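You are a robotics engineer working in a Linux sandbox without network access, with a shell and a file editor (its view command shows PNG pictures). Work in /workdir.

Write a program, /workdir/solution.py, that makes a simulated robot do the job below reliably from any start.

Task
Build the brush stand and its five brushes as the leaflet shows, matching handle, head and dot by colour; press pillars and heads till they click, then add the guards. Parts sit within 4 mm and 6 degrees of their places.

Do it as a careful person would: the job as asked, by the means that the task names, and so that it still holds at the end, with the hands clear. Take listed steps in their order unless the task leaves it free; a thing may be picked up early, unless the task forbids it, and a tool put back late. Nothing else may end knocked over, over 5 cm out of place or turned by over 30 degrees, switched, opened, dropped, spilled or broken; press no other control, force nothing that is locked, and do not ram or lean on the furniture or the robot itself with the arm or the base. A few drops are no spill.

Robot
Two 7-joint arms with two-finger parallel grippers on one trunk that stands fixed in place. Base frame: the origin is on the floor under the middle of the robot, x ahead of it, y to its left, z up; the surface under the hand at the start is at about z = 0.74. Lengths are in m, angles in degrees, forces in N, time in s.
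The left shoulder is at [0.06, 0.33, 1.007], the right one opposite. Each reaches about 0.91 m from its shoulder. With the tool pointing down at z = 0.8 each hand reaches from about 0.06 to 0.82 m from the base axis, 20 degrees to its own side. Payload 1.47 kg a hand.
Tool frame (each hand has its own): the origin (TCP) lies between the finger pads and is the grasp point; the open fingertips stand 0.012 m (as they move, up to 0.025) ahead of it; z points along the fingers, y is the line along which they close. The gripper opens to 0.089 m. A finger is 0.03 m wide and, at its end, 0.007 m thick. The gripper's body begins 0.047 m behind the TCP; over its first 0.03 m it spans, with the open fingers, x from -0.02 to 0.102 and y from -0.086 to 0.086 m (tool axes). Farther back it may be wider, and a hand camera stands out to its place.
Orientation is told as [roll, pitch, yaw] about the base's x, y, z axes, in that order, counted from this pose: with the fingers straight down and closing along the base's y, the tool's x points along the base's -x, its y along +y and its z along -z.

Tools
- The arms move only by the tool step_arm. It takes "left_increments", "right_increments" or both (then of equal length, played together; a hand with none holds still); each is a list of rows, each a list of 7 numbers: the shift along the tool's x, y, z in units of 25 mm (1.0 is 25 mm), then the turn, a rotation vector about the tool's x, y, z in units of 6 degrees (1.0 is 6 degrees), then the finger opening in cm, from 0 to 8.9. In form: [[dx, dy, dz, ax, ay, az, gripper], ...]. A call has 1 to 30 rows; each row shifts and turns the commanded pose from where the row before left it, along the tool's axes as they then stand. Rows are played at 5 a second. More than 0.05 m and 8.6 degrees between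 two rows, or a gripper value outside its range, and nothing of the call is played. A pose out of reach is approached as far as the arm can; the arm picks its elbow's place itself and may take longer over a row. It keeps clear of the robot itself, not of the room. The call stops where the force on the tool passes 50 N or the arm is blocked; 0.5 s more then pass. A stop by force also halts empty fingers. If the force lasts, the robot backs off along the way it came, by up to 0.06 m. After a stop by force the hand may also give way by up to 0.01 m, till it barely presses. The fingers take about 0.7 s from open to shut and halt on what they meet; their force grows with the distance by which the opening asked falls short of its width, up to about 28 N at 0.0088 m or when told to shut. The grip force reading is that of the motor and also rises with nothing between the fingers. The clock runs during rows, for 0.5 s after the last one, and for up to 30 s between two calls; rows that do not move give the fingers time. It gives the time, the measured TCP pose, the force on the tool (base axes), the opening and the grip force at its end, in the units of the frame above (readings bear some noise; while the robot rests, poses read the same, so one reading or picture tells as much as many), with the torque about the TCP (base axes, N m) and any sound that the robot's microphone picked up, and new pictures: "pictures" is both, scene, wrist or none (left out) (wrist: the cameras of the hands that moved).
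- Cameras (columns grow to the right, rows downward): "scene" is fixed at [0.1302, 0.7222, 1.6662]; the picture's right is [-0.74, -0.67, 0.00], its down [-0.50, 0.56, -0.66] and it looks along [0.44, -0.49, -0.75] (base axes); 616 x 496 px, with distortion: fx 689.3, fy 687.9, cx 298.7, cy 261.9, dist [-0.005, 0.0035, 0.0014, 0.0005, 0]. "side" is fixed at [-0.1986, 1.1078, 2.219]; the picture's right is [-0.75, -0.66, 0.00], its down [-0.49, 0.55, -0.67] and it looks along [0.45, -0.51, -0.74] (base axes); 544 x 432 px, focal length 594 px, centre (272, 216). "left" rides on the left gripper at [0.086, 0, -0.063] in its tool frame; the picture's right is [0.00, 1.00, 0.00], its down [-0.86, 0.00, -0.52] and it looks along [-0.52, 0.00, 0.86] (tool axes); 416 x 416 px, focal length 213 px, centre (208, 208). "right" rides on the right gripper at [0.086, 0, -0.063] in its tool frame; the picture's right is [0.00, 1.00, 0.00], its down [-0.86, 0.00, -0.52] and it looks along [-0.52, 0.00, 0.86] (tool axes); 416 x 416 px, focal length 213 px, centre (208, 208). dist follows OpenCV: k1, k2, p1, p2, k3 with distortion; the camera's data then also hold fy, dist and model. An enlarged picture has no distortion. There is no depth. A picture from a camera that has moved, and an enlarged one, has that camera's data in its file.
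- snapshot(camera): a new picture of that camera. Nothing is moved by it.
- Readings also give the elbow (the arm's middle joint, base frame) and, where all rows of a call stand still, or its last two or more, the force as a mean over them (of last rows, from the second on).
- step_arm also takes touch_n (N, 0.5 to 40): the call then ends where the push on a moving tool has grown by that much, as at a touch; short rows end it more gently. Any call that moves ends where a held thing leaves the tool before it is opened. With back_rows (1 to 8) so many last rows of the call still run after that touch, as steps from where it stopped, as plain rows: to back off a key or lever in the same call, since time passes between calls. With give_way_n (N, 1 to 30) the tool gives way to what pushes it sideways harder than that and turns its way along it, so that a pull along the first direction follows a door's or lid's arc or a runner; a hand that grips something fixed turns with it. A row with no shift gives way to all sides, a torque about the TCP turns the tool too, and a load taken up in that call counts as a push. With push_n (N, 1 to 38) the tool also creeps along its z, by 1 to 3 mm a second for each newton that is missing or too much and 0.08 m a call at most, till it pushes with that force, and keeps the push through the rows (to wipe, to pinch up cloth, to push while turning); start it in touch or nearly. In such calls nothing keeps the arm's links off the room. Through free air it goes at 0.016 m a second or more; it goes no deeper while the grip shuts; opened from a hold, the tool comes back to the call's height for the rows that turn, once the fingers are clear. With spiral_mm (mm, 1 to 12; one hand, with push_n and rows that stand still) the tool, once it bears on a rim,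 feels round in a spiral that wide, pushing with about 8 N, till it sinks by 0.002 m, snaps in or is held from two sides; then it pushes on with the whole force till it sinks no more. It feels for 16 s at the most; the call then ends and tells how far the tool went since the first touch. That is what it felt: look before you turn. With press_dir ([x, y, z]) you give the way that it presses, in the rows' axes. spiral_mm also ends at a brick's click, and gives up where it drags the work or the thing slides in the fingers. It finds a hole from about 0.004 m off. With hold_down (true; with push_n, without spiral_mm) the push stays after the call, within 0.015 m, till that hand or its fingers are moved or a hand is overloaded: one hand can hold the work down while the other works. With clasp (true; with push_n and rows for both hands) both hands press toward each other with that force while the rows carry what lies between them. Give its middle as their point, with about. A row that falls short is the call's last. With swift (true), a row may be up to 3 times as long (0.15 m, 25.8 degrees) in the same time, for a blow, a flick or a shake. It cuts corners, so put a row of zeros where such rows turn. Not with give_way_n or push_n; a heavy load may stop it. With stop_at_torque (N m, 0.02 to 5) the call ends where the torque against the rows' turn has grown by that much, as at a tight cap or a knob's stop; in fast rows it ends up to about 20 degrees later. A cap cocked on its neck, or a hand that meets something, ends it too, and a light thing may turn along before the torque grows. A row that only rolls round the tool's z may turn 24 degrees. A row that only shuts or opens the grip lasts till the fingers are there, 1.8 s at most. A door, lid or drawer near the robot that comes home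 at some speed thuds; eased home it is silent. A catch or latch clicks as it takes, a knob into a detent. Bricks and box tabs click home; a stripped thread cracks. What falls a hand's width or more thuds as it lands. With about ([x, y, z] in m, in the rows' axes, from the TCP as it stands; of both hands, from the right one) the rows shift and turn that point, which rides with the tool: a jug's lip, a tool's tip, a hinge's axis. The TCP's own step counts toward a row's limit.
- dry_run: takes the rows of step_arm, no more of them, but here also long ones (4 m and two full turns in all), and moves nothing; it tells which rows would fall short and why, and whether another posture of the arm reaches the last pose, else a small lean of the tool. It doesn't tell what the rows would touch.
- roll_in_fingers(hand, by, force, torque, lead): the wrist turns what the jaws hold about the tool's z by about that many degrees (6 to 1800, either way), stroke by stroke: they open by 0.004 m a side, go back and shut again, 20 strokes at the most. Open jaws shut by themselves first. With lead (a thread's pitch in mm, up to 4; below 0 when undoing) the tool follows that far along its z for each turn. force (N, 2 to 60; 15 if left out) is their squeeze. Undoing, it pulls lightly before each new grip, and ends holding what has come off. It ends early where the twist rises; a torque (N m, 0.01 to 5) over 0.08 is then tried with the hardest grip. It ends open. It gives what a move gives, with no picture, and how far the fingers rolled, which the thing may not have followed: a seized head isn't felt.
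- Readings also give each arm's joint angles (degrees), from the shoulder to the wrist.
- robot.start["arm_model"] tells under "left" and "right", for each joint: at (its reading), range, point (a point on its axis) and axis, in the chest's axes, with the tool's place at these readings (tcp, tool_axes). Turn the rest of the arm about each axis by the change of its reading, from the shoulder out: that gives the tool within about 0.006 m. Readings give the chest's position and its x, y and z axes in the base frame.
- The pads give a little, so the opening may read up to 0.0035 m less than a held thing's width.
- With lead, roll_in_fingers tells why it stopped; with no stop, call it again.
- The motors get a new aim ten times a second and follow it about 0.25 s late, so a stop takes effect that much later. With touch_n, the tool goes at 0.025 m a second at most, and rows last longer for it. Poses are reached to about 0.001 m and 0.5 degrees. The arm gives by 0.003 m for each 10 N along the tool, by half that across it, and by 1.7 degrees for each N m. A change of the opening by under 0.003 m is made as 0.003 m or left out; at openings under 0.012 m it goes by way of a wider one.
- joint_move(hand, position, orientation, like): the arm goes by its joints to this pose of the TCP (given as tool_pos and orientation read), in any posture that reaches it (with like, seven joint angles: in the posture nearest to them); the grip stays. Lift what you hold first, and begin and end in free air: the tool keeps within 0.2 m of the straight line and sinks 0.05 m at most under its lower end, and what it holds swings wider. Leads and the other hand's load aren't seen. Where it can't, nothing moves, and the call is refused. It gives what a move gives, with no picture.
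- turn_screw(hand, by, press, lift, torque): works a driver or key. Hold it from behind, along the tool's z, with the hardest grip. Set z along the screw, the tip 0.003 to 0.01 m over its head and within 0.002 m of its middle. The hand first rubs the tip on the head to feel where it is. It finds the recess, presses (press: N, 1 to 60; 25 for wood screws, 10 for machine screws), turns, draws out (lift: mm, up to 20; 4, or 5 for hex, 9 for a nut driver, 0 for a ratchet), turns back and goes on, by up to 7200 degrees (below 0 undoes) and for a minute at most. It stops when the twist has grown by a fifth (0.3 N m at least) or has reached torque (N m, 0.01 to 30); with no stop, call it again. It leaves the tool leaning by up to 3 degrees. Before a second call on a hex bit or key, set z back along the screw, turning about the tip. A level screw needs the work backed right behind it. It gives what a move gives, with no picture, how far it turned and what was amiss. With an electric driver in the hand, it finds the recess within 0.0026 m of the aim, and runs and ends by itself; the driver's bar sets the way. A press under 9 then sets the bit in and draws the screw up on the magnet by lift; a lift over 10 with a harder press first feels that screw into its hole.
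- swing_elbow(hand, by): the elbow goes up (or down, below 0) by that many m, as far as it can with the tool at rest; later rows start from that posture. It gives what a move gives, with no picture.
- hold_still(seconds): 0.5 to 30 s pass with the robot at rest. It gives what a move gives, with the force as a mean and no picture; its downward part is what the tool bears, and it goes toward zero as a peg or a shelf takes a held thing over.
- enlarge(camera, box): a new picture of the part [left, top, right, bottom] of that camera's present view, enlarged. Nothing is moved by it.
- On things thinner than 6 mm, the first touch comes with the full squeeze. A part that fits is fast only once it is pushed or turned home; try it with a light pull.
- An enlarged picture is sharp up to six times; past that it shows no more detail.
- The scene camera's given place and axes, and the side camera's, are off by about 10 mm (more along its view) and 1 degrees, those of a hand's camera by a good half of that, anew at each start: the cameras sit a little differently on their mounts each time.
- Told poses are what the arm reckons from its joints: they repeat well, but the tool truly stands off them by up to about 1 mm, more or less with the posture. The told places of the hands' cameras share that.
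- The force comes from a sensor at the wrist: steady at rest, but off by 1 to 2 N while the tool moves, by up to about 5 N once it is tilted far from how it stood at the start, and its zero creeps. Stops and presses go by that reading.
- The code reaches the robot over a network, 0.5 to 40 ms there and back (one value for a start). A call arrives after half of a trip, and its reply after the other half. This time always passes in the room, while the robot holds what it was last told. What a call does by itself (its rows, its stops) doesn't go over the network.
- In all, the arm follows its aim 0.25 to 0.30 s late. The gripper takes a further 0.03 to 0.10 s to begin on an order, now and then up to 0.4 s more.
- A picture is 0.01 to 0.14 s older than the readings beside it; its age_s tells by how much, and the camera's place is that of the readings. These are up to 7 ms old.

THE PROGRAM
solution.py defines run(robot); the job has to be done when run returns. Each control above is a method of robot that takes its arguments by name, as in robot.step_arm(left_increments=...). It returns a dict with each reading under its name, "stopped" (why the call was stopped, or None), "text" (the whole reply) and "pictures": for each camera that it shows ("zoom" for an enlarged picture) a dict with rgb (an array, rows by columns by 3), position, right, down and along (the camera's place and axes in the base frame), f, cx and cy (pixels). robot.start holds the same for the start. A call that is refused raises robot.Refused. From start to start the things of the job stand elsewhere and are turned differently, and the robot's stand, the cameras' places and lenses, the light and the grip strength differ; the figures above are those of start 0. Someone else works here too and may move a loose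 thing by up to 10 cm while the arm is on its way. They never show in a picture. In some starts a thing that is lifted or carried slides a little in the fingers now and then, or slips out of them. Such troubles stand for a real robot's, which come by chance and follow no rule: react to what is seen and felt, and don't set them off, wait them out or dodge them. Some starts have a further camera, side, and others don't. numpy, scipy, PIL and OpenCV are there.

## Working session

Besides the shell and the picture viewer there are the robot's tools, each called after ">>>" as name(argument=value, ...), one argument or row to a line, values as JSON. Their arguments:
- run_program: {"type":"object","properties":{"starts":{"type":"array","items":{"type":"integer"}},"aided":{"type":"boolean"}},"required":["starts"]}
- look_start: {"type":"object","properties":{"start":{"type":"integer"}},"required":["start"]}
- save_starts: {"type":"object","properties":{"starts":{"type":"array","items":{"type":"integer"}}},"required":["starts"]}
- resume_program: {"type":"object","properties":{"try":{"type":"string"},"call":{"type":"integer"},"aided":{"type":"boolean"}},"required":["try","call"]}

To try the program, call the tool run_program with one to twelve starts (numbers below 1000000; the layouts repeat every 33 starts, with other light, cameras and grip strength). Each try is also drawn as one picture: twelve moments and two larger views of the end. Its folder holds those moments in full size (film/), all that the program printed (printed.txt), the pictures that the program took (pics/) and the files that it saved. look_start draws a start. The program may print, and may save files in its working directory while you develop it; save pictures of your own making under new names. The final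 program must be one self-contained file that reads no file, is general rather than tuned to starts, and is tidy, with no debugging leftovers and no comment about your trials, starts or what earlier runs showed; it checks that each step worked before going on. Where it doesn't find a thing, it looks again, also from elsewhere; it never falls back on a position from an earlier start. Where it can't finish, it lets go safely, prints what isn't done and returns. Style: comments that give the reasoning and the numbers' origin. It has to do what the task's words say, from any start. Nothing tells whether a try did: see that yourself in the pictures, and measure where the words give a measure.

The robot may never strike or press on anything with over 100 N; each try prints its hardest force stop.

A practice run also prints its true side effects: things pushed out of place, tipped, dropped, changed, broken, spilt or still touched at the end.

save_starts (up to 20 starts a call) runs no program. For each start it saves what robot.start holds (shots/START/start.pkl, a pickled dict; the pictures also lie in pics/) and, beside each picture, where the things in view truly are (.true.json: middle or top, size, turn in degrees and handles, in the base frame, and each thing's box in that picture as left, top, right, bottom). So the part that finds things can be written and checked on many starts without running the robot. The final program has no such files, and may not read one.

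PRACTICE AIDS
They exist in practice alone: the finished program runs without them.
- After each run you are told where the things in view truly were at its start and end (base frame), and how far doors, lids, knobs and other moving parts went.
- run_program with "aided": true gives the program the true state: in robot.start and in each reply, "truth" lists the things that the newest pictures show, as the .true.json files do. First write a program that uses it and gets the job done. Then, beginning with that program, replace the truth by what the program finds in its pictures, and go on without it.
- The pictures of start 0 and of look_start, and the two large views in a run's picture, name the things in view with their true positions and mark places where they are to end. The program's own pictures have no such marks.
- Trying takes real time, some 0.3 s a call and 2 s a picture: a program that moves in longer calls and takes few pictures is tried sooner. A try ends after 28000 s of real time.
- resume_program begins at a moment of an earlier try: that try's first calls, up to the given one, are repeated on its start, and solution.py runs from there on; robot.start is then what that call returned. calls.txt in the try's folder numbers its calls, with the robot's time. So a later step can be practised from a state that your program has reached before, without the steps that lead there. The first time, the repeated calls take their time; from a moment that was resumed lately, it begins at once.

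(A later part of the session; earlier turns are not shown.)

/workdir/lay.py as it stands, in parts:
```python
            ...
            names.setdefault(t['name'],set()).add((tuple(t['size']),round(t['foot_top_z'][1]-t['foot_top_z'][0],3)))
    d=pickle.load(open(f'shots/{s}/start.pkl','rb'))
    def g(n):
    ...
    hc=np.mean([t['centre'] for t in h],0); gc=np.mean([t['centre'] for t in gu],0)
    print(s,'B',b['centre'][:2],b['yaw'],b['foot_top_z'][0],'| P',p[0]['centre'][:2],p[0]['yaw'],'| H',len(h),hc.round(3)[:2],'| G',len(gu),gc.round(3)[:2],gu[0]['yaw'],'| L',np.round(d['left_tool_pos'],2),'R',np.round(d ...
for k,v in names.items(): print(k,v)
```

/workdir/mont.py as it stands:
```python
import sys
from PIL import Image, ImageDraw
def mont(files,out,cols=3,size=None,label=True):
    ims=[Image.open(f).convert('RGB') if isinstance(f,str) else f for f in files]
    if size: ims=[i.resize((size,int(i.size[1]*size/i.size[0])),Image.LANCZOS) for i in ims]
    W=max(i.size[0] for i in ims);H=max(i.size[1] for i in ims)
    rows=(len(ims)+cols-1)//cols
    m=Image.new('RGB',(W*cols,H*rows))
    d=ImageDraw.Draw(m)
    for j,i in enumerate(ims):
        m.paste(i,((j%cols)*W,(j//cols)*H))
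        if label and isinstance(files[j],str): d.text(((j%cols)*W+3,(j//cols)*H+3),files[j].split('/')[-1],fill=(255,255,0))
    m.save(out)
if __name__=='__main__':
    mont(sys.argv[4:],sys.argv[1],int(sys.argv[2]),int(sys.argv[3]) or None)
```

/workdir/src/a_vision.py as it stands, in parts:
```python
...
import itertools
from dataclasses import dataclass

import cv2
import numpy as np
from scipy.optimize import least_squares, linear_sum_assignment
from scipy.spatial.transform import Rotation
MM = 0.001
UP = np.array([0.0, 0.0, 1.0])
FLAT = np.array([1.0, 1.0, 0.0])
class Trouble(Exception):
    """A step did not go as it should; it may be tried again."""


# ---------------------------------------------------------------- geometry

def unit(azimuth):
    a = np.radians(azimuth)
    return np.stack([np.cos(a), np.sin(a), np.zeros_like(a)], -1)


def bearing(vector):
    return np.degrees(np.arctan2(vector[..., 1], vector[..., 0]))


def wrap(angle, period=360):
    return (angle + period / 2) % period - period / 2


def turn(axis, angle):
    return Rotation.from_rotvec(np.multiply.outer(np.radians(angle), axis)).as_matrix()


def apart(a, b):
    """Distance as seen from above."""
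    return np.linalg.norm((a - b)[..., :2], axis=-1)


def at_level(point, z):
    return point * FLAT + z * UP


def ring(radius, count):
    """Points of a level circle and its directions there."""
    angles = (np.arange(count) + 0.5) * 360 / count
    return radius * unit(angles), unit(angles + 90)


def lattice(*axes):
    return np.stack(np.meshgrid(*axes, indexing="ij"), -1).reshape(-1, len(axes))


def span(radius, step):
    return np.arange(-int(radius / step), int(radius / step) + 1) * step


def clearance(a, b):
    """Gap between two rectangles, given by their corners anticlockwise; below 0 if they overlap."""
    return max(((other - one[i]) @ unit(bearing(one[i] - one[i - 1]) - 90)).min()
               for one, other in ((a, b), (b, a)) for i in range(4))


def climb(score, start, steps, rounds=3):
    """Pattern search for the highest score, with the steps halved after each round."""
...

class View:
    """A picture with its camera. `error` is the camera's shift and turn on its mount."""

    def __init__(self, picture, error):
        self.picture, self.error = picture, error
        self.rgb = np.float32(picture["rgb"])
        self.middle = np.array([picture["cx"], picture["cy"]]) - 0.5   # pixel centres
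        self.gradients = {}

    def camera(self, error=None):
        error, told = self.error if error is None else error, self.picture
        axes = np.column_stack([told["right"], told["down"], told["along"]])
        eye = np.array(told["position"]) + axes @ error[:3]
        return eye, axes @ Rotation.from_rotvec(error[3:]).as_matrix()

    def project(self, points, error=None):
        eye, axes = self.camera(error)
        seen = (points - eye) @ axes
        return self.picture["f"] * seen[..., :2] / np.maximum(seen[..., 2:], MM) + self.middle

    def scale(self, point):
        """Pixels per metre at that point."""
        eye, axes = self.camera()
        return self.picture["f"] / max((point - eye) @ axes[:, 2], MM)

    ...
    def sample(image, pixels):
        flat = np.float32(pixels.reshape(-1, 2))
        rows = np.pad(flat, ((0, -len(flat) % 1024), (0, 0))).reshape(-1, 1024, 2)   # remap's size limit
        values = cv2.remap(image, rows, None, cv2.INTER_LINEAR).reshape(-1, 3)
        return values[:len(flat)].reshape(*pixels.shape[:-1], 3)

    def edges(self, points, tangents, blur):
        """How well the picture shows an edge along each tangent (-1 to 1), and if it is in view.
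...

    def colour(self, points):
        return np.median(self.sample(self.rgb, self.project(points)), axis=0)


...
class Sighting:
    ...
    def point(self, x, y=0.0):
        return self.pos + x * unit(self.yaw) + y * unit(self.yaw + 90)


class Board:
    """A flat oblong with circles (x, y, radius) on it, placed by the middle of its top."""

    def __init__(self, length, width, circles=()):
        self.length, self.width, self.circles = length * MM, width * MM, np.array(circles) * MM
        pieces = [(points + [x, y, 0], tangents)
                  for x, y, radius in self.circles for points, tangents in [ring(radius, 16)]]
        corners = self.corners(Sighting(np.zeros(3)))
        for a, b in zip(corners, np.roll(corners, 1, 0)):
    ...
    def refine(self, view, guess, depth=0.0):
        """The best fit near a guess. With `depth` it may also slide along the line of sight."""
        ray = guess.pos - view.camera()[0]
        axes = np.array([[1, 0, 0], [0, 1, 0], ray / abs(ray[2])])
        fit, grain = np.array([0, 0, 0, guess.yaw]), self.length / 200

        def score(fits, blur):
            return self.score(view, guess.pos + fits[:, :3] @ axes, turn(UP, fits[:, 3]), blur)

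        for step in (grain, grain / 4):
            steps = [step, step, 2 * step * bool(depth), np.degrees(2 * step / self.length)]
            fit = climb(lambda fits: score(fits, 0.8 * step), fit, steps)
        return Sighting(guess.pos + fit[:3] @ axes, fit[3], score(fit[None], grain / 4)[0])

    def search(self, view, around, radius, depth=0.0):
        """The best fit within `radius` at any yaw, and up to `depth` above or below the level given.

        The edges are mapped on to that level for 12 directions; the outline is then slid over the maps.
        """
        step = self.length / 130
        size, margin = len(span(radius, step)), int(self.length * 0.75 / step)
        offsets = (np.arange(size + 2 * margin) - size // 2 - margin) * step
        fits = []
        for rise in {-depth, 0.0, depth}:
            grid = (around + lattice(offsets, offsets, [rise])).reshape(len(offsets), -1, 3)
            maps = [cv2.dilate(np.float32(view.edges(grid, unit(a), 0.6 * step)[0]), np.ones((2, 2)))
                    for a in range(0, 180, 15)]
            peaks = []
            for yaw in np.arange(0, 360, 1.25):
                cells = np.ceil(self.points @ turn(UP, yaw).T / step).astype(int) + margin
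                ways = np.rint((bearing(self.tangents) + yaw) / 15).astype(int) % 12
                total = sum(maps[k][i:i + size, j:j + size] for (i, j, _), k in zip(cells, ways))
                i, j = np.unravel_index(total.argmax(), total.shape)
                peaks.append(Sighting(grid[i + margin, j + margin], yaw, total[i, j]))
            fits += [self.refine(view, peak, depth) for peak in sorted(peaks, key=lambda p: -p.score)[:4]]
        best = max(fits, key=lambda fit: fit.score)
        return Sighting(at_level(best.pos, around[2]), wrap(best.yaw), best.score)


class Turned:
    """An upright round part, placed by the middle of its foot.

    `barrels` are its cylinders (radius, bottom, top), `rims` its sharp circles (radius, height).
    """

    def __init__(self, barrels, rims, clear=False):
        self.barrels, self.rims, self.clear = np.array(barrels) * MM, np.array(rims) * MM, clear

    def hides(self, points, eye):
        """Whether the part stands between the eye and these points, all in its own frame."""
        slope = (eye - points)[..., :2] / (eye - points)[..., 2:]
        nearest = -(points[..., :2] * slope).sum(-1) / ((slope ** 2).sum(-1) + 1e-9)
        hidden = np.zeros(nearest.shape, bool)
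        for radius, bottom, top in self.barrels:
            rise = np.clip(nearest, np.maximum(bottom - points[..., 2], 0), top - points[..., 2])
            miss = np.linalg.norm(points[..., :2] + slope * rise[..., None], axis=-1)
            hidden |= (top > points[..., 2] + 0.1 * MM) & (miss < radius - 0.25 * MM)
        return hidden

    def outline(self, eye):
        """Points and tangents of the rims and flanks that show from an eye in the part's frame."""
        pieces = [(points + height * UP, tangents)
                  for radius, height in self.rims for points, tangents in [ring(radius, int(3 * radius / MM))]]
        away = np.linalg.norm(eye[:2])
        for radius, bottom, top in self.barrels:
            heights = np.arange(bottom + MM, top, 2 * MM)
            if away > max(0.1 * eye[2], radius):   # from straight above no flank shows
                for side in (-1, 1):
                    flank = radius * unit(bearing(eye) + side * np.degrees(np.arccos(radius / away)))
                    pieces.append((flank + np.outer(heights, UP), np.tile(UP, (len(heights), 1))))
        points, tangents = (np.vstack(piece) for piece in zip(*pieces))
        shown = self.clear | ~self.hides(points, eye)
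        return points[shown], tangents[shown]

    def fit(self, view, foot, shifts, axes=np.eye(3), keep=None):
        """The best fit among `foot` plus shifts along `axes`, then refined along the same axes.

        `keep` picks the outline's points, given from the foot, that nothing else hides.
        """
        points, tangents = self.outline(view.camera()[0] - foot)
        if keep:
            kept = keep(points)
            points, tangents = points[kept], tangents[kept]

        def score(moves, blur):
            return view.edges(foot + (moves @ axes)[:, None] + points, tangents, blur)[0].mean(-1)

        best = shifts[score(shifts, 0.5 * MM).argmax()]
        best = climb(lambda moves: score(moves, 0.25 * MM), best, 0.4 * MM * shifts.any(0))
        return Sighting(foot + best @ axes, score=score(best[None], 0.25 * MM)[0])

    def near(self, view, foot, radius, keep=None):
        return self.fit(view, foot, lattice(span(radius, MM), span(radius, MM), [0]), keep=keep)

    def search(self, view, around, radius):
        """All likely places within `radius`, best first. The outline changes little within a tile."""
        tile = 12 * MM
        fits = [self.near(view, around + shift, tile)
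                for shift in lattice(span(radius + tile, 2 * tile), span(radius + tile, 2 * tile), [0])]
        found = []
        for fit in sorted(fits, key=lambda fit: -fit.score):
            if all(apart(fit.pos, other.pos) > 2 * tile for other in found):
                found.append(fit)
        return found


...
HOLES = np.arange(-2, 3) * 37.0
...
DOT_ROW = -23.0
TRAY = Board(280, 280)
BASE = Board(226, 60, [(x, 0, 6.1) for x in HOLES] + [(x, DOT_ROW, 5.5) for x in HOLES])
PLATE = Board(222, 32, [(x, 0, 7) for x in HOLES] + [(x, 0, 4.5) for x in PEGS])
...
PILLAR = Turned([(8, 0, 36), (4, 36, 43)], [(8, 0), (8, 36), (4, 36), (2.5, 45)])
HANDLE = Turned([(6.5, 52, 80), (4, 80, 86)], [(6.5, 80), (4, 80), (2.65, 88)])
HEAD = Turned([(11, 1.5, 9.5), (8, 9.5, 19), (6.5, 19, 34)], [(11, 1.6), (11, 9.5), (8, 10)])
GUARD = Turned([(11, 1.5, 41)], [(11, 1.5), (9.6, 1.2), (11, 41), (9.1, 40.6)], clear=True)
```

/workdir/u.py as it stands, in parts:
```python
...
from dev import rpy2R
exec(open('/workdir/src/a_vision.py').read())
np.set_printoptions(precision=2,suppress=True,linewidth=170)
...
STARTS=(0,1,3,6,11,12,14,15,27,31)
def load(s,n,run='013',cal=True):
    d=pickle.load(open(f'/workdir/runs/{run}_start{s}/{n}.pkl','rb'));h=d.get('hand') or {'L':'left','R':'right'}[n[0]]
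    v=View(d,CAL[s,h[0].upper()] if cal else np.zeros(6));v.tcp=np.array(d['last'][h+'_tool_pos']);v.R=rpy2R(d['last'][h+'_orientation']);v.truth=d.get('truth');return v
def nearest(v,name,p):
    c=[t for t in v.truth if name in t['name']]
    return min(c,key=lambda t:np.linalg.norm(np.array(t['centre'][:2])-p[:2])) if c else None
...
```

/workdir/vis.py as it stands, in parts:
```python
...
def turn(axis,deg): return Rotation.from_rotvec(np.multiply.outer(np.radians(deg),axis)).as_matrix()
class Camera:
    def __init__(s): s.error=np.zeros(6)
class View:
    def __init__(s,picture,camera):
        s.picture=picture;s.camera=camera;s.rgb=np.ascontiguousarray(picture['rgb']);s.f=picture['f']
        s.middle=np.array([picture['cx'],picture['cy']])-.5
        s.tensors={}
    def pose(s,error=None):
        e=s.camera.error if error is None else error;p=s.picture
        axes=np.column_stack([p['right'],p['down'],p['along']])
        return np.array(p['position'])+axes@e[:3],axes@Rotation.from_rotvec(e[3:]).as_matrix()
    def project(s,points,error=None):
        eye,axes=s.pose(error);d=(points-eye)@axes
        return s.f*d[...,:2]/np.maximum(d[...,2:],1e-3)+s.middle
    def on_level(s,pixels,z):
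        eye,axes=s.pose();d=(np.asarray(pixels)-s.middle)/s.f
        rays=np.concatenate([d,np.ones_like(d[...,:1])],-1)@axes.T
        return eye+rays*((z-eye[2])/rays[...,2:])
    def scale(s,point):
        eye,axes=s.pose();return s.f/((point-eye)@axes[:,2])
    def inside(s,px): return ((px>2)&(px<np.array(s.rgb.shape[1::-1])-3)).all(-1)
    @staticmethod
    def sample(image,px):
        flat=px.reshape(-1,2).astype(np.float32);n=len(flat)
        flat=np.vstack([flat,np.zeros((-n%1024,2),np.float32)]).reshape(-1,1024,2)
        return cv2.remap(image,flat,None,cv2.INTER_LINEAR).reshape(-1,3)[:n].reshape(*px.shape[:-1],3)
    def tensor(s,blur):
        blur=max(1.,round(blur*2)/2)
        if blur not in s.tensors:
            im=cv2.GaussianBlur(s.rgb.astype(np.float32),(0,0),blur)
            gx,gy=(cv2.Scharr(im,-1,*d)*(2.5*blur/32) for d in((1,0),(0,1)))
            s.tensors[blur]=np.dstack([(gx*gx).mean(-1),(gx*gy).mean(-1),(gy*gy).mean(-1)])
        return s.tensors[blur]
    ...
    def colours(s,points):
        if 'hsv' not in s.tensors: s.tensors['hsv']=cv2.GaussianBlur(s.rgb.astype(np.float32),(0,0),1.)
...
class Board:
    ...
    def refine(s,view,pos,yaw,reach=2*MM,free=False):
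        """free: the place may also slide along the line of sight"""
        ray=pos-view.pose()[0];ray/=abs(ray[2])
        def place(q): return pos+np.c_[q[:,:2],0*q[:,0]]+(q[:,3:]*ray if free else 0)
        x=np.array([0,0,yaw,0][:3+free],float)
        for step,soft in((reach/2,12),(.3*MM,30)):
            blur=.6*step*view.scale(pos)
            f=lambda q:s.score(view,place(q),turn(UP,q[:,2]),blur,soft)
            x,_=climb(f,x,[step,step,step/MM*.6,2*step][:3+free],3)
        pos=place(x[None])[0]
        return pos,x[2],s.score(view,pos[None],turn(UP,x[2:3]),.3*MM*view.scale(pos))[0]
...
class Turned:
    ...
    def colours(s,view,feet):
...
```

```bash
cd /workdir && cat > t2.py <<'E'
from u import *
import colorsys
def hs(c): h,s,v=colorsys.rgb_to_hsv(*c);return f'{h*360:.0f}/{s:.2f}/{v:.2f}'
for s in STARTS:
    for h in 'LR':
        v=load(s,h+'_s');f=TRAY.search(v,at_level(v.tcp+[.1,0,0],.752),.25)
        w=load(s,h+'_t');c=at_level(f.pos,.744)
        b=load(s,h+'_c3');T=nearest(b,'base',c);B=BASE.refine(b,Sighting(np.array([*T['centre'][:2],.756]),T['yaw']))
        white=b.colour(np.array([B.point(x*MM,.02) for x in range(-90,91,10)]))
        dots=[b.colour(B.point(x*MM,DOT_ROW*MM)+ring(.003,12)[0])/white for x in HOLES]
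        print(s,h,'white',white,'dots',*map(hs,dots))
        if h=='L':
            p=PLATE.search(w,at_level(c,.759),.15);P=nearest(w,'plate',p.pos);print('  plate %.2f'%p.score,(p.pos-P['centre'])[:2]*1000)
        for name,sh,n,paint in {'L':(('pillar',PILLAR,2,(6,36)),('handle',HANDLE,5,(5.3,80))),'R':(('head',HEAD,5,(9.5,9.5)),('guard',GUARD,5,(6,41)))}[h]:
            t=time.time();F=sh.search(w,c,.14);t=time.time()-t;out=[]
            for f in F[:n+2]:
                T=nearest(w,name,f.pos);ok=apart(f.pos,np.array(T['centre']))<.006
                P=ring(paint[0]*MM,24)[0]+paint[1]*MM*UP;P=P[~sh.hides(P,w.camera()[0]-f.pos)]
                out.append(f"{'*' if ok else ''}{f.score:.2f}:{hs(w.colour(f.pos+P)/white)}")
            print('  ',name,'%.1fs'%t,*out)
E
python t2.py
```

```text
0 L white [254.72 207.53 168.94] dots 340/0.48/1.00 183/0.68/0.71 49/0.83/1.00 273/0.55/0.79 26/0.85/1.00
  plate 0.77 [-3.72 -1.31]
   pillar 2.1s 0.41:177/0.60/0.58 0.37:46/0.67/0.97 0.37:337/0.41/0.92 0.36:12/0.55/0.19
   handle 1.5s 0.51:28/0.58/0.42 0.47:28/0.60/0.42 0.45:49/0.68/0.97 *0.44:181/0.63/0.60 0.42:31/0.58/0.46 0.41:30/0.59/0.44 0.39:30/0.63/0.43
0 R white [254.37 252.06 224.  ] dots 341/0.49/1.00 183/0.67/0.72 49/0.81/1.00 274/0.54/0.80 25/0.83/1.00
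   head 2.0s 0.48:339/0.12/0.58 0.44:45/0.88/0.74 0.37:341/0.11/0.56 *0.33:5/0.44/0.38 0.31:339/0.11/0.58 0.30:17/0.88/0.41 0.30:167/0.73/0.18
   guard 3.9s *0.51:344/0.12/0.55 0.44:341/0.11/0.60 *0.43:345/0.13/0.60 *0.39:348/0.10/0.60 *0.37:344/0.12/0.59 0.33:27/0.69/0.44 0.29:18/0.20/0.69
1 L white [222.15 201.69 181.  ] dots 339/0.48/0.93 184/0.71/0.70 50/0.83/0.97 268/0.55/0.80 25/0.81/0.99
  plate 0.80 [ 1.11 -1.73]
   pillar 2.1s 0.40:181/0.61/0.58 0.38:12/0.41/0.19 0.38:25/0.72/0.94 0.35:48/0.67/0.95
   handle 1.6s 0.48:30/0.52/0.38 0.45:33/0.55/0.39 *0.43:184/0.66/0.65 0.42:31/0.54/0.39 *0.41:48/0.66/0.95 0.41:32/0.57/0.40 *0.40:24/0.71/0.92
1 R white [254.66 240.75 217.85] dots 338/0.47/0.96 184/0.70/0.71 50/0.81/0.98 268/0.54/0.80 25/0.80/1.00
   head 2.2s 0.52:295/0.04/0.51 0.45:50/0.86/0.65 *0.41:342/0.47/0.60 0.38:298/0.04/0.50 0.36:301/0.04/0.47 0.33:289/0.04/0.52 0.32:32/0.86/0.45
   guard 3.6s *0.53:296/0.04/0.50 *0.47:302/0.04/0.49 *0.41:293/0.05/0.54 *0.40:303/0.04/0.54 *0.33:293/0.05/0.53 0.30:33/0.12/0.63 0.28:30/0.47/0.33
3 L white [254.97 238.71 217.93] dots 339/0.48/0.99 184/0.74/0.72 50/0.85/0.99 268/0.55/0.80 26/0.86/1.00
  plate 0.78 [-1.03  0.63]
   pillar 2.2s 0.39:184/0.48/0.50 0.38:343/0.39/0.78 0.37:46/0.60/0.84 0.35:29/0.76/0.78
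   handle 1.7s *0.45:46/0.63/0.86 0.40:30/0.45/0.47 0.39:33/0.46/0.49 *0.39:184/0.49/0.50 *0.39:339/0.41/0.80 0.37:33/0.47/0.50 0.37:34/0.48/0.49
3 R white [250.81 228.17 208.62] dots 338/0.47/0.94 184/0.74/0.71 51/0.85/0.98 266/0.55/0.79 27/0.86/0.98
   head 2.1s 0.43:293/0.04/0.49 0.40:48/0.81/0.58 0.35:297/0.04/0.49 *0.31:348/0.28/0.40 0.30:286/0.04/0.51 0.29:346/0.22/0.24 0.28:278/0.05/0.54
   guard 4.0s *0.46:300/0.03/0.50 *0.38:300/0.03/0.53 0.36:37/0.73/0.42 *0.31:289/0.05/0.54 *0.30:288/0.05/0.54 0.29:32/0.15/0.55 0.28:358/0.16/0.26
6 L white [254.58 254.25 241.69] dots 339/0.46/1.00 183/0.68/0.73 51/0.74/1.00 273/0.53/0.84 25/0.74/1.00
  plate 0.80 [0.37 0.45]
   pillar 2.1s 0.57:341/0.47/0.90 0.55:49/0.66/1.00 0.54:23/0.78/0.95 0.47:276/0.51/0.68
   handle 1.5s *0.57:341/0.48/0.92 *0.53:274/0.52/0.69 *0.51:49/0.66/1.00 *0.44:183/0.68/0.57 *0.42:23/0.78/0.95 0.38:24/0.61/0.39 0.35:28/0.50/0.45
6 R white [254.82 247.42 240.  ] dots 338/0.47/1.00 184/0.69/0.74 50/0.74/1.00 269/0.54/0.84 24/0.73/1.00
   head 2.0s 0.49:48/0.83/0.57 0.47:23/0.80/0.71 0.44:270/0.56/0.56 *0.41:339/0.51/0.53 *0.39:185/0.70/0.50 0.38:312/0.06/0.56 0.34:311/0.06/0.56
   guard 3.4s *0.45:307/0.06/0.60 *0.41:299/0.06/0.59 *0.41:308/0.06/0.60 *0.40:313/0.06/0.58 *0.39:311/0.06/0.57 0.32:39/0.25/0.19 0.30:29/0.27/0.61
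11 L white [229.57 214.48 196.15] dots 338/0.47/0.97 184/0.72/0.73 51/0.84/1.00 267/0.55/0.84 26/0.85/1.04
  plate 0.78 [-0.04  1.56]
   pillar 2.1s 0.52:337/0.43/0.94 0.46:50/0.68/0.96 0.45:27/0.75/0.99 0.40:275/0.61/0.43
   handle 1.5s 0.49:49/0.68/0.95 *0.47:337/0.43/0.95 *0.47:28/0.73/0.97 *0.41:176/0.88/0.21 0.39:30/0.61/0.39 *0.39:277/0.44/0.46 0.37:34/0.57/0.26
11 R white [232.17 227.97 212.99] dots 338/0.47/0.96 184/0.73/0.73 51/0.83/0.99 266/0.55/0.84 26/0.83/1.04
   head 2.0s 0.53:26/0.87/0.68 *0.50:340/0.47/0.67 0.48:50/0.83/0.68 *0.38:183/0.70/0.43 0.36:281/0.05/0.51 0.36:270/0.05/0.54 0.34:272/0.05/0.52
   guard 3.4s *0.45:272/0.05/0.54 *0.42:271/0.05/0.56 *0.42:275/0.04/0.54 0.39:35/0.25/0.61 *0.38:271/0.05/0.55 *0.37:269/0.06/0.57 0.33:34/0.10/0.71
12 L white [248.97 223.25 200.29] dots 340/0.49/0.84 184/0.72/0.70 51/0.85/0.98 267/0.55/0.81 27/0.85/1.00
  plate 0.79 [-1.53 -0.03]
   pillar 2.1s 0.50:184/0.63/0.60 0.39:24/0.68/0.82 0.39:339/0.43/0.76 0.38:270/0.50/0.65
   handle 1.4s *0.45:184/0.62/0.60 *0.41:270/0.50/0.64 *0.40:26/0.73/0.84 *0.39:48/0.65/0.86 *0.38:338/0.42/0.81 0.34:33/0.47/0.44 0.33:27/0.57/0.38
12 R white [235.99 213.66 192.19] dots 338/0.48/0.95 185/0.72/0.71 51/0.86/0.98 267/0.55/0.81 26/0.85/1.00
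   head 2.0s *0.56:344/0.42/0.60 0.49:50/0.84/0.62 0.35:287/0.05/0.48 0.35:276/0.05/0.51 0.35:281/0.06/0.49 0.35:28/0.85/0.62 *0.33:182/0.80/0.37
   guard 3.8s *0.43:281/0.05/0.54 0.43:25/0.10/0.57 *0.42:278/0.05/0.54 *0.39:296/0.04/0.55 0.35:34/0.66/0.39 *0.33:275/0.06/0.55 *0.32:279/0.05/0.53
14 L white [246.16 225.57 204.04] dots 338/0.47/0.97 184/0.74/0.72 50/0.84/0.98 267/0.55/0.80 26/0.85/0.98
  plate 0.78 [ 1.52 -1.81]
   pillar 2.1s 0.40:179/0.53/0.48 0.39:9/0.48/0.17 0.38:49/0.61/0.84 0.35:13/0.40/0.35
   handle 1.5s *0.47:47/0.64/0.91 0.44:33/0.44/0.49 0.43:35/0.45/0.51 0.41:5/0.38/0.16 0.40:34/0.47/0.54 *0.39:183/0.54/0.49 0.37:35/0.46/0.55
14 R white [214.21 205.41 193.75] dots 339/0.48/0.86 184/0.76/0.68 51/0.84/0.98 266/0.55/0.81 27/0.85/0.99
   head 2.4s 0.49:287/0.05/0.58 0.38:51/0.93/0.70 0.36:287/0.05/0.58 0.35:285/0.04/0.54 *0.34:339/0.46/0.69 0.33:280/0.03/0.57 0.31:270/0.04/0.62
   guard 5.2s *0.55:264/0.05/0.61 *0.50:287/0.05/0.57 *0.47:274/0.05/0.60 *0.45:282/0.05/0.56 *0.43:276/0.05/0.62 0.26:29/0.11/0.71 0.22:35/0.27/0.62
15 L white [222.94 202.29 179.84] dots 338/0.47/0.98 184/0.71/0.72 51/0.85/1.00 267/0.55/0.83 26/0.83/1.04
  plate 0.79 [ 0.22 -0.16]
   pillar 2.1s 0.49:184/0.68/0.68 0.42:335/0.41/0.89 *0.40:29/0.64/0.39 0.39:30/0.79/0.92
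   handle 1.6s *0.53:185/0.67/0.68 *0.43:334/0.44/0.92 *0.40:50/0.79/0.89 *0.40:268/0.53/0.77 *0.39:30/0.79/0.92 0.38:29/0.67/0.38 0.35:27/0.54/0.47
15 R white [226.23 208.99 189.03] dots 338/0.47/0.97 184/0.71/0.72 51/0.84/1.00 267/0.55/0.84 25/0.80/1.03
   head 2.2s *0.61:345/0.41/0.69 0.58:50/0.84/0.76 0.44:24/0.74/0.76 *0.34:185/0.67/0.47 0.31:276/0.06/0.59 0.31:282/0.04/0.60 0.31:278/0.06/0.63
   guard 4.2s 0.53:9/0.13/0.75 *0.41:274/0.06/0.63 *0.39:279/0.06/0.63 0.39:33/0.32/0.61 *0.39:274/0.06/0.62 0.35:35/0.76/0.48 *0.33:276/0.06/0.65
27 L white [227.03 215.66 200.44] dots 337/0.47/0.98 184/0.76/0.72 51/0.85/0.97 267/0.56/0.80 27/0.86/0.99
  plate 0.78 [-0.34  0.72]
   pillar 2.2s 0.57:337/0.45/1.01 0.48:267/0.52/0.81 0.46:26/0.76/1.03 0.45:49/0.70/0.98
   handle 1.6s *0.58:337/0.45/1.01 *0.50:267/0.53/0.81 *0.49:185/0.66/0.64 *0.44:26/0.77/1.03 *0.43:49/0.70/0.97 0.41:28/0.64/0.40 0.35:26/0.73/0.34
27 R white [220.38 198.81 177.47] dots 338/0.48/0.98 184/0.76/0.71 50/0.86/0.97 267/0.56/0.80 27/0.87/0.99
   head 3.0s *0.51:338/0.47/0.73 0.50:26/0.85/0.73 0.46:49/0.83/0.69 0.45:268/0.57/0.58 0.30:281/0.05/0.56 0.29:282/0.06/0.57 0.29:283/0.04/0.56
   guard 4.6s *0.39:282/0.05/0.60 *0.38:282/0.05/0.60 *0.38:279/0.05/0.61 *0.37:277/0.06/0.59 *0.37:284/0.05/0.59 0.37:32/0.29/0.66 0.37:332/0.34/0.30
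31 L white [247.48 219.88 195.98] dots 337/0.47/0.96 184/0.70/0.72 50/0.81/0.99 267/0.55/0.84 25/0.78/1.02
  plate 0.80 [ 0.07 -4.59]
   pillar 2.0s 0.45:185/0.62/0.68 0.41:342/0.41/0.84 0.41:268/0.49/0.76 0.40:27/0.70/0.94
   handle 1.5s *0.46:185/0.63/0.68 *0.45:268/0.49/0.75 *0.42:27/0.72/0.95 *0.42:335/0.39/0.88 *0.42:49/0.69/0.93 0.34:27/0.59/0.42 0.33:34/0.52/0.44
31 R white [239.28 218.62 201.74] dots 338/0.47/0.96 184/0.70/0.72 50/0.79/1.00 267/0.55/0.84 25/0.77/1.02
   head 2.0s 0.61:49/0.82/0.68 *0.51:340/0.45/0.69 *0.33:185/0.76/0.39 0.30:287/0.05/0.55 0.30:281/0.06/0.58 0.29:285/0.04/0.61 0.29:286/0.05/0.54
   guard 3.7s 0.43:35/0.69/0.42 *0.41:280/0.05/0.56 *0.40:270/0.05/0.58 0.39:28/0.12/0.73 *0.34:287/0.05/0.59 *0.33:284/0.05/0.59 *0.32:286/0.05/0.59
```

```bash
cd /workdir && python - <<'E'
import pickle
for s in (0,5,17,29):
    d=pickle.load(open(f'shots/{s}/start.pkl','rb'));print(d['chest position'],d['chest axes'])
s=open('src/a_vision.py').read()
s=s.replace('''class View:
    """A picture with its camera. `error` is the camera's shift and turn on its mount."""

    def __init__(self, picture, error):
        self.picture, self.error = picture, error
''','''class Camera:
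    """What is learnt about a hand camera: its shift and turn on the mount, and its colour cast."""

    def __init__(self):
        self.error, self.white = np.zeros(6), np.ones(3)


@dataclass(frozen=True)
class Tint:
    """A range of hues and saturations."""
    hue: float
    spread: float = 12       # half the gap between the closest colours, orange and yellow
    least: float = 0.3
    most: float = 1.0


@dataclass
class Sighting:
    pos: np.ndarray
    yaw: float = 0.0
    score: float = 0.0

    def point(self, x, y=0.0):
        return self.pos + x * unit(self.yaw) + y * unit(self.yaw + 90)


class View:
    """One picture of a hand camera."""

    def __init__(self, picture, camera):
        self.picture, self.camera = picture, camera
''')
s=s.replace('''    def camera(self, error=None):
        error, told = self.error if error is None else error, self.picture''','''    def pose(self, error=None):
        error, told = self.camera.error if error is None else error, self.picture''')
s=s.replace('self.camera(error)','self.pose(error)').replace('self.camera()','self.pose()').replace('view.camera()','view.pose()')
a=s.index('    def colour(self, points):');b=s.index('class Board:')
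s=s[:a]+'''    def colours(self, points):
        return self.sample(cv2.GaussianBlur(self.rgb, (0, 0), 1), self.project(points))

    def hues(self, points):
        """Hue and saturation at these points, freed of the camera's colour cast."""
        rgb = np.float32(self.colours(points) / self.camera.white)
        hsv = cv2.cvtColor(rgb.reshape(1, -1, 3), cv2.COLOR_RGB2HSV).reshape(rgb.shape)
        return hsv[..., 0], hsv[..., 1]

    def shows(self, points, tint):
        hue, saturation = self.hues(points)
        return (abs(wrap(hue - tint.hue)) <= tint.spread) & (tint.least <= saturation) & (saturation <= tint.most)


'''+s[b:]
s=s.replace('''        return self.sample(cv2.GaussianBlur(self.rgb, (0, 0), 1), self.project(points))''','''        return self.sample(self.smooth, self.project(points))''')
s=s.replace('''        self.rgb = np.float32(picture["rgb"])
''','''        self.rgb = np.float32(picture["rgb"])
        self.smooth = cv2.GaussianBlur(self.rgb, (0, 0), 1)
''')
a=s.index('class Turned:')
s=s[:a]+'''class Turned:
    """An upright round part, placed by the middle of its foot.

    `barrels` are its cylinders (radius, bottom, top), `rims` its sharp circles (radius, height)
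    and `bands` circles on which its colour shows.
    """

    def __init__(self, barrels, rims, bands=(), clear=False):
        self.barrels, self.clear = np.array(barrels) * MM, clear
        self.rims = [(points + z * MM * UP, tangents)
                     for radius, z in rims for points, tangents in [ring(radius * MM, max(12, int(3 * radius)))]]
        self.paint = np.reshape([ring(radius * MM, 16)[0] + z * MM * UP for radius, z in bands], (-1, 3))

    def hides(self, points, eye):
        """Whether the part stands between the eye and these points, all counted from its foot."""
        slope = (eye - points)[:, :2] / (eye - points)[:, 2:]
        nearest = -(points[:, :2] * slope).sum(-1) / ((slope ** 2).sum(-1) + 1e-9)
        hidden = np.zeros(len(points), bool)
        for radius, bottom, top in self.barrels:
            rise = np.clip(nearest, np.maximum(bottom - points[:, 2], 0), top - points[:, 2])
            miss = np.linalg.norm(points[:, :2] + slope * rise[:, None], axis=-1)
            hidden |= (top > points[:, 2] + 0.1 * MM) & (miss < radius - 0.25 * MM)
        return hidden

    def outline(self, eye):
        """Points and tangents of the rims and flanks that show from an eye, counted from the foot."""
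        pieces, away = list(self.rims), np.linalg.norm(eye[:2])
        for radius, bottom, top in self.barrels:
            heights = np.arange(bottom + MM, top, 2 * MM)
            if away > max(0.1 * eye[2], radius):   # from straight above no flank shows
                for side in (-1, 1):
                    flank = radius * unit(bearing(eye) + side * np.degrees(np.arccos(radius / away)))
                    pieces.append((flank + np.outer(heights, UP), np.tile(UP, (len(heights), 1))))
        points, tangents = (np.vstack(piece) for piece in zip(*pieces))
        shown = self.clear | ~self.hides(points, eye)
        return points[shown], tangents[shown]

    def fit(self, views, foot, shifts, tint=None, axes=np.eye(3), free=None):
        """The best place among `foot` plus `shifts` along `axes`, refined between them.

        The score is the match of the edges, times the share of the bands that has the tint.
        `free` tells which points (base frame) nothing else hides.
        """
        models = []
        for view in views:
            eye = view.pose()[0] - foot
            points, tangents = self.outline(eye)
            kept = free(foot + points) if free else slice(None)
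            models.append((view, points[kept], tangents[kept], self.paint[~self.hides(self.paint, eye)]))

        def score(moves, blur, tint=None):
            feet, total = foot + (moves @ axes)[:, None], 0
            for view, points, tangents, paint in models:
                share = view.shows(feet + paint, tint).mean(-1) if tint else 1
                total += view.edges(feet + points, tangents, blur)[0].mean(-1) * share
            return total / len(views)

        best = shifts[score(shifts, 0.5 * MM, tint).argmax()]
        best = climb(lambda moves: score(moves, 0.25 * MM), best, 0.4 * MM * shifts.any(0))
        return Sighting(foot + best @ axes, score=score(best[None], 0.25 * MM, tint)[0])

    def near(self, views, foot, radius, tint=None, free=None):
        return self.fit(views, foot, lattice(span(radius, MM), span(radius, MM), [0]), tint, free=free)

    def search(self, views, around, radius, tint):
        """The best fit in each tile of a wide area, best first; within a tile the outline hardly changes."""
        tile = 12 * MM
        middles = around + lattice(span(radius + tile, 2 * tile), span(radius + tile, 2 * tile), [0])
        return sorted((self.near(views, middle, tile, tint) for middle in middles), key=lambda fit: -fit.score)


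# ---------------------------------------------------------------- the kit

# Sizes in mm, as measured in close pictures and by touch.
HOLES = np.arange(-2, 3) * 37.0       # along the stand, from its middle
PEGS = np.array([-100.0, 100.0])
DOT_ROW = -23.0                       # across the stand
TRAY = Board(280, 280)
BASE = Board(226, 60, [(x, 0, 6.1) for x in HOLES] + [(x, DOT_ROW, 5.5) for x in HOLES])
PLATE = Board(222, 32, [(x, 0, 7) for x in HOLES] + [(x, 0, 4.5) for x in PEGS])
PEG = Turned([(4, 0, 7)], [(4, 0), (2.5, 9)])
HOLE = Turned([], [(7, 0)])
PILLAR = Turned([(8, 0, 36), (4, 36, 43)], [(8, 0), (8, 36), (4, 36), (2.5, 45)], [(8, 18), (6, 36)])
HANDLE = Turned([(6.5, 52, 80), (4, 80, 86)], [(6.5, 80), (4, 80), (2.65, 88)],   # what stands out of a rack
                [(6.5, 60), (6.5, 72), (5.3, 80)])
WHOLE_HANDLE = Turned([(6.5, 24, 80), (4, 80, 86)], [(5, 0), (6.5, 80), (4, 80), (2.65, 88)])
HEAD = Turned([(11, 1.5, 9.5), (8, 9.5, 19), (6.5, 19, 34)], [(11, 1.6), (11, 9.5), (8, 10)], [(11, 6), (9.5, 9.5)])
GUARD = Turned([(11, 1.5, 41)], [(11, 1.5), (9.6, 1.2), (11, 41), (9.1, 40.6)], [(6, 41)], clear=True)
COPPER = Tint(20, spread=18, least=0.35)
COLOURLESS = Tint(0, spread=180, least=0.0, most=0.3)

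TABLE = 0.74                          # given with the task
TRAY_FLOOR = TABLE + 4 * MM
TRAY_RIM = TABLE + 12 * MM
BASE_TOP = TABLE + 16 * MM
PLATE_LOOSE = TABLE + 19 * MM         # its top, as it lies on its rests in the tray
PLATE_TOP = TABLE + 58 * MM
PLATE_THICKNESS = 6 * MM
PEG_HEIGHT = 9 * MM


@dataclass(frozen=True)
class Kind:
    """How one kind of round part is taken and fitted."""
    name: str
    shape: Turned
    held: Turned             # its shape as seen in the fingers
    target: Turned           # what it goes on to or into
    target_level: float      # where the foot of that is
    seat: float              # the level of its own foot when fitted
    entry: float             # how far above the seat it first meets the target
    height: float
    width: float             # where the fingers hold it
    tips: float              # the fingertips' height above its foot
    clicks: bool = False
    crowded: bool = False    # as wide as the gaps in the row, so the fingers must not close along it


PILLARS = Kind("pillar", PILLAR, PILLAR, PEG, BASE_TOP, seat=BASE_TOP, entry=PEG_HEIGHT,
               height=45 * MM, width=16 * MM, tips=16 * MM, clicks=True)
# The fingertips stay 10 mm above the rack and the plate, both 50 mm over the handle's foot.
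HANDLES = Kind("handle", HANDLE, WHOLE_HANDLE, HOLE, PLATE_TOP, seat=TABLE + 8 * MM, entry=50 * MM,
               height=88 * MM, width=13 * MM, tips=60 * MM)
# A head is held by its ferrule, just above the 9.5 mm collar, which then takes the push.
HEADS = Kind("head", HEAD, HEAD, HANDLE, HANDLES.seat, seat=TABLE + 88 * MM, entry=8 * MM,
             height=46 * MM, width=16 * MM, tips=11.5 * MM, clicks=True, crowded=True)
GUARDS = Kind("guard", GUARD, GUARD, HEAD, HEADS.seat, seat=HEADS.seat + 9.5 * MM, entry=37 * MM,
              height=41 * MM, width=22 * MM, tips=22 * MM, crowded=True)

# Least scores of a true fit. A clean outline gives about 0.75, a chance fit under 0.2.
BOARD_SEEN = 0.5
BOARD_GLIMPSED = 0.25        # partly hidden, where it is known to be
PART_SEEN = 0.15
'''
open('src/a_vision.py','w').write(s)
E
cat > src/b_arm.py <<'E'


# ---------------------------------------------------------------- moving

FINGERTIPS = 0.025           # ahead of the TCP, with the fingers nearly shut
WIDE_OPEN = 0.089
# The hand camera on its mount, as given with the task: place, axes (right, down, along), pixels.
EYE = np.array([0.086, 0.0, -0.063])
EYE_AXES = np.array([[0, 1, 0], [-0.855, 0, -0.519], [-0.519, 0, 0.855]])
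FOCAL, PIXELS = 213, 416


def pointing(azimuth, lean=0.0, toward=None):
    """Fingers down with the camera on the side of `azimuth`, leaning that way or `toward` another."""
    upright = np.column_stack([unit(azimuth), unit(azimuth - 90), -UP])
    return turn(unit((azimuth if toward is None else toward) - 90), lean) @ upright


class Arm:
    def __init__(self, robot, side):
        self.robot, self.side, self.camera = robot, side, Camera()
        self.sign = 1 if side == "left" else -1
        self.shoulder = np.array(robot.start["chest position"]) + [0.06, 0.33 * self.sign, 0]
        self.clicked = False
        self.taken_from = None       # the pose and opening with which to put back what is held
        self.read(robot.start)
        self.aim, self.opening = self.rot, WIDE_OPEN   # as commanded

    def read(self, reply):
        angles = reply[self.side + "_orientation"]
        self.rot = Rotation.from_euler("xyz", angles, degrees=True).as_matrix() @ pointing(180)
        self.pos = np.array(reply[self.side + "_tool_pos"])
        self.push = reply[self.side + "_wrist_force"][2]
        self.width = reply[self.side + "_grip_width"]
        self.clicked |= any(line.startswith("heard") and "snap" in line for line in reply["text"].splitlines())

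    def outward(self, pos):
        return bearing(pos - self.shoulder)

    def reaches(self, pos, rot, margin=0.012):
        """From the arm's model: the wrist lies 0.247 m behind the TCP and 0.076 m beside the tool's
        axis, and gets 0.649 m from the shoulder."""
        wrist = pos - 0.247 * rot[:, 2] - self.shoulder
        along = wrist @ rot[:, 2]
        return np.hypot(along, np.linalg.norm(wrist - along * rot[:, 2]) - 0.076) < 0.649 - margin

    def within_reach(self, pos, rot):
        """The nearest place toward the shoulder, on the same level, that the arm can take."""
        inward = -unit(self.outward(pos))
        return next((place for place in pos + np.outer(np.arange(0, 0.5, 0.002), inward)
                     if self.reaches(place, rot, margin=0.005)), pos)

    def play(self, changes, step=0.04, **options):
        """Command shifts (base axes), each with the orientation it ends in. Tells why it stopped.

        Orientations are counted from the commanded one, not the measured one: to correct the
        arm's half degree of play would jolt the hand by more than the parts' clearance.
        """
        rows, turning = [], False
        for shift, rot in changes:
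            twist = Rotation.from_matrix(self.aim.T @ rot).as_rotvec(degrees=True)
            turning |= np.linalg.norm(twist) > 0.01
            count = int(max(np.linalg.norm(shift) / step, np.linalg.norm(twist) / 8)) + 1
            for _ in range(count):   # rows count in 25 mm, 6 degrees and cm
                row = *(self.aim.T @ shift / count / 0.025), *(twist / count / 6), round(self.opening * 100, 2)
                rows.append([float(value) for value in row])
                self.aim = self.aim @ Rotation.from_rotvec(twist / count, degrees=True).as_matrix()
        for first in range(0, len(rows), 30):
            reply = self.robot.step_arm(**{self.side + "_increments": rows[first:first + 30]}, **options)
            self.read(reply)
            stopped = reply["stopped"] or ("out of reach" if "out of reach" in reply["text"] else None)
            if stopped:
                self.aim = self.rot if turning else self.aim
                return stopped
        return None

    def move(self, *poses, **options):
        """Go through these poses in free air."""
        places = [self.pos] + [pos for pos, _ in poses]
        stopped = self.play(zip(np.diff(places, axis=0), (rot for _, rot in poses)), **options)
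        if stopped and (stopped != "out of reach" or np.linalg.norm(self.pos - places[-1]) > 4 * MM):
            raise Trouble(f"the {self.side} hand was stopped on its way ({stopped})")

    def travel(self, pos, rot, level):
        """Up to `level`, across, and down to the pose."""
        start = self.within_reach(at_level(self.pos, max(self.pos[2], level)), self.aim)
        end = self.within_reach(at_level(pos, max(pos[2], level)), rot)
        # The last joint ends with the camera facing the shoulder, so turn by way of the far side.
        before, after = (self.outward(place) + wrap(bearing(axes[:, 0]) - self.outward(place))
                         for place, axes in ((start, self.aim), (end, rot)))
        halfway = turn(UP, (after - before) / 2) @ self.aim
        detour = [(self.within_reach((start + end) / 2, halfway), halfway)] if abs(after - before) > 120 else []
        self.move((start, self.aim), *detour, (end, rot), (pos, rot))

    def rise(self, level):
        if level > self.pos[2]:
            self.move((self.within_reach(at_level(self.pos, level), self.aim), self.aim))

    def settle(self, pos):
        for _ in range(4):
            self.move((pos, self.aim))
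            if apart(self.pos, pos) < 0.4 * MM:
                break

    def lower(self, level, force=3):
        """Straight down to that level or to the first touch. Tells how far above the level it ended."""
        self.play([((level - self.pos[2]) * UP, self.aim)], step=0.005, touch_n=force)
        return self.pos[2] - level

    def grip(self, opening):
        self.opening = min(opening, WIDE_OPEN)
        self.play([(np.zeros(3), self.aim)])

    def take(self, pos, width, name):
        """Come down on a thing with the fingers open round it, and shut them."""
        self.settle(at_level(pos, self.pos[2]))
        if self.lower(pos[2], force=4) > 3 * MM:
            raise Trouble(f"the fingers met something above the {name}")
        self.taken_from = self.pos, self.aim, self.opening
        self.grip(0)
        if abs(self.width - width) > 2 * MM:
            self.grip(self.taken_from[2])
            self.taken_from = None
            raise Trouble(f"the fingers missed the {name}")

    def release(self, room):
        self.grip(self.width + room)
        self.taken_from = None

    def feel_in(self):
        """Feel round for the way in, with a light push straight down."""
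        self.play([(np.zeros(3), self.aim)], push_n=8, spiral_mm=4, press_dir=[float(v) for v in -self.aim[2]])
        self.play([(2.5 * MM * UP, self.aim)])   # the arm gave by that much under the push

    def press(self):
        """Push down step by step till it clicks, then take the load off.

        Under load the hand slips outward by a sixth of each step and tips a little, which would
        drag the stand along; each step makes up for it.
        """
        start, aim, rot, pushed = self.pos, self.aim, self.rot, np.zeros(3)
        while not self.clicked and self.push < 45 and start[2] - self.pos[2] < 0.014 and pushed[2] > -0.07:
            depth = 3 * MM if self.push < 34 else 2 * MM   # about 2.6 N a step; the arm stops at 50 N
            shift = 0.6 * (start - self.pos) * FLAT - depth * (UP + 0.18 * unit(self.outward(start)))
            tipped = Rotation.from_matrix(rot @ self.rot.T).as_rotvec()
            pushed += shift
            if self.play([(shift, Rotation.from_rotvec(0.6 * tipped).as_matrix() @ self.aim)]):
                return   # after a stop by force the arm has eased off by itself
        self.play([((self.pos[2] + MM - start[2]) * UP - pushed, aim)], step=0.015)

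    def look(self, point=None, radius=None):
        """A picture with the arm at rest: all of it, or enlarged on a point."""
        self.read(self.robot.hold_still(seconds=0.5))
        if point is None:
            return View(self.robot.snapshot(camera=self.side)["pictures"][self.side], self.camera)
        seen = EYE_AXES @ (self.rot.T @ (point - self.pos) - EYE)
        half = np.clip(FOCAL * radius / seen[2], PIXELS / 12, PIXELS / 2 - 1)   # sharp up to six times
        middle = np.clip(FOCAL * seen[:2] / seen[2] + PIXELS / 2, half, PIXELS - half)
        box = [float(v) for v in (*(middle - half), *(middle + half))]
        return View(self.robot.enlarge(camera=self.side, box=box)["pictures"]["zoom"], self.camera)

    def overlook(self, point, radius=None, aside=0.0):
        """A picture from high up. From 0.1 m short of the point, leaning by 20 degrees, the camera
        takes in a whole tray beyond the fingers."""
        rot = pointing(0, 20)
        pos = self.within_reach(at_level(point, TABLE + 0.28) + [-0.1, aside, 0], rot)
        self.travel(pos, rot, level=TABLE + 0.24)
        return self.look(point if radius else None, radius)

    def unfold(self):
        """From any posture to the one the job is done in: elbow up, every joint far from its ends."""
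        pos, rot = np.array([0.6, 0.28 * self.sign, TABLE + 0.29]), pointing(0, 20)
        angles = Rotation.from_matrix(rot @ pointing(180).T).as_euler("xyz", degrees=True)
        self.read(self.robot.joint_move(hand=self.side, position=pos.tolist(), orientation=angles.tolist(),
                                        like=[0, 0, 0, 100, 0, 75, 0]))
        self.aim = rot

    def park(self):
        """High up on its own side, out of the other arm's way."""
        pos = np.array([0.45, 0.5 * self.sign, TABLE + 0.29])
        if apart(self.pos, pos) > 0.01:
            self.travel(pos, pointing(0), level=TABLE + 0.24)
E
cat > src/c_job.py <<'E'


# ---------------------------------------------------------------- the job

CLEAR = GUARDS.seat + GUARDS.height + 0.012   # a level above all that stands on the table
ROUND_ABOUT = np.array([[0, 0, 0], [0, 0.12, 0], [0, -0.12, 0], [0.1, 0, 0], [-0.1, 0, 0]])
NUDGE = 0.1                                   # how far someone may have moved a thing


def circles_seen(view, base):
    """The base's holes and dots that show clearly: their places on the base and in the picture."""
    places, pixels = [], []
    for x, y, radius in BASE.circles:
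        circle = Turned([], [(radius / MM, 0)]).near([view], base.point(x, y), 2 * MM)
        if circle.score > 0.45:
            places.append([x, y, 0])
            pixels.append(view.project(circle.pos))
    return np.reshape(places, (-1, 3)), np.reshape(pixels, (-1, 2))


def calibrate(views, sightings):
    """Solve for the camera's error on its mount and the base's place together.

    Also tells the misfit that remains, in the worst of the views.
    """
    circles = [circles_seen(view, base) for view, base in zip(views, sightings)]
    noise = 0.3 * MM

    def misfits(fit):
        pos, axes = np.array([*fit[6:8], BASE_TOP]), turn(UP, fit[8]).T
        return [(view.project(pos + places @ axes, fit[:6]) - pixels).ravel() / view.scale(pos)
                for view, (places, pixels) in zip(views, circles)]

    def residuals(fit):   # the task gives the mounts as good to some 5 mm and 0.01 rad
        return np.concatenate([*(misfit / noise for misfit in misfits(fit)), fit[:3] / 0.005, fit[3:6] / 0.01])

    guess = np.r_[np.zeros(6), sightings[0].pos[:2], sightings[0].yaw]
    fit = least_squares(residuals, guess, loss="soft_l1", x_scale=[MM] * 3 + [0.003] * 3 + [MM, MM, 0.3]).x
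    worst = max(np.median(abs(misfit)) if len(misfit) else np.inf for misfit in misfits(fit))
    return fit[:6], Sighting(np.array([*fit[6:8], BASE_TOP]), fit[8]), worst


def least_lean(arm, grips, margin=0.012):
    """The first of these grips, each a list of poses, of which the arm reaches every pose."""
    for poses in grips:
        if all(arm.reaches(pos, rot, margin) for pos, rot in poses):
            return poses
    raise Trouble(f"the {arm.side} arm cannot reach that far")


def grip_offset(kind, rot):
    """From a part's foot to the TCP. Leaning fingertips dip on one side, so they stay higher."""
    dip = kind.width / 2 * np.tan(np.arccos(min(-rot[2, 2], 1)))
    return (kind.tips + dip) * UP - FINGERTIPS * rot[:, 2]


class Job:
    def __init__(self, robot):
        self.arms = [Arm(robot, "left"), Arm(robot, "right")]
        self.trays = {}          # by arm
        self.dots = {}           # by arm: the dots' hues along the stand, as its camera sees them
        self.stand = None        # the base's top
        self.plated = False
        self.builder = self.finisher = None   # the arms on the plate's side and on the heads' side
        self.surveys = {}        # by arm: two pictures of its tray
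        self.misled = []         # places where a part seemed to be and was not

    def use(self, arm):
        for other in self.arms:
            if other is not arm:
                other.park()

    # ------------------------------------------------------------ finding things

    def find_board(self, arm, board, name, around, radius, zoom, least=BOARD_SEEN):
        """Look for a flat thing from above, and from round about if it does not show."""
        depth = 0.0 if arm in self.dots else 7 * MM   # a camera not yet calibrated misjudges the level
        for shift in ROUND_ABOUT:
            found = board.search(arm.overlook(around + shift, zoom), around + shift, radius, depth)
            if found.score > least:
                return found
        raise Trouble(f"the {name} is not to be seen")

    def find_trays(self):
        for arm in self.arms:
            arm.unfold()
        for arm in self.arms:
            self.use(arm)
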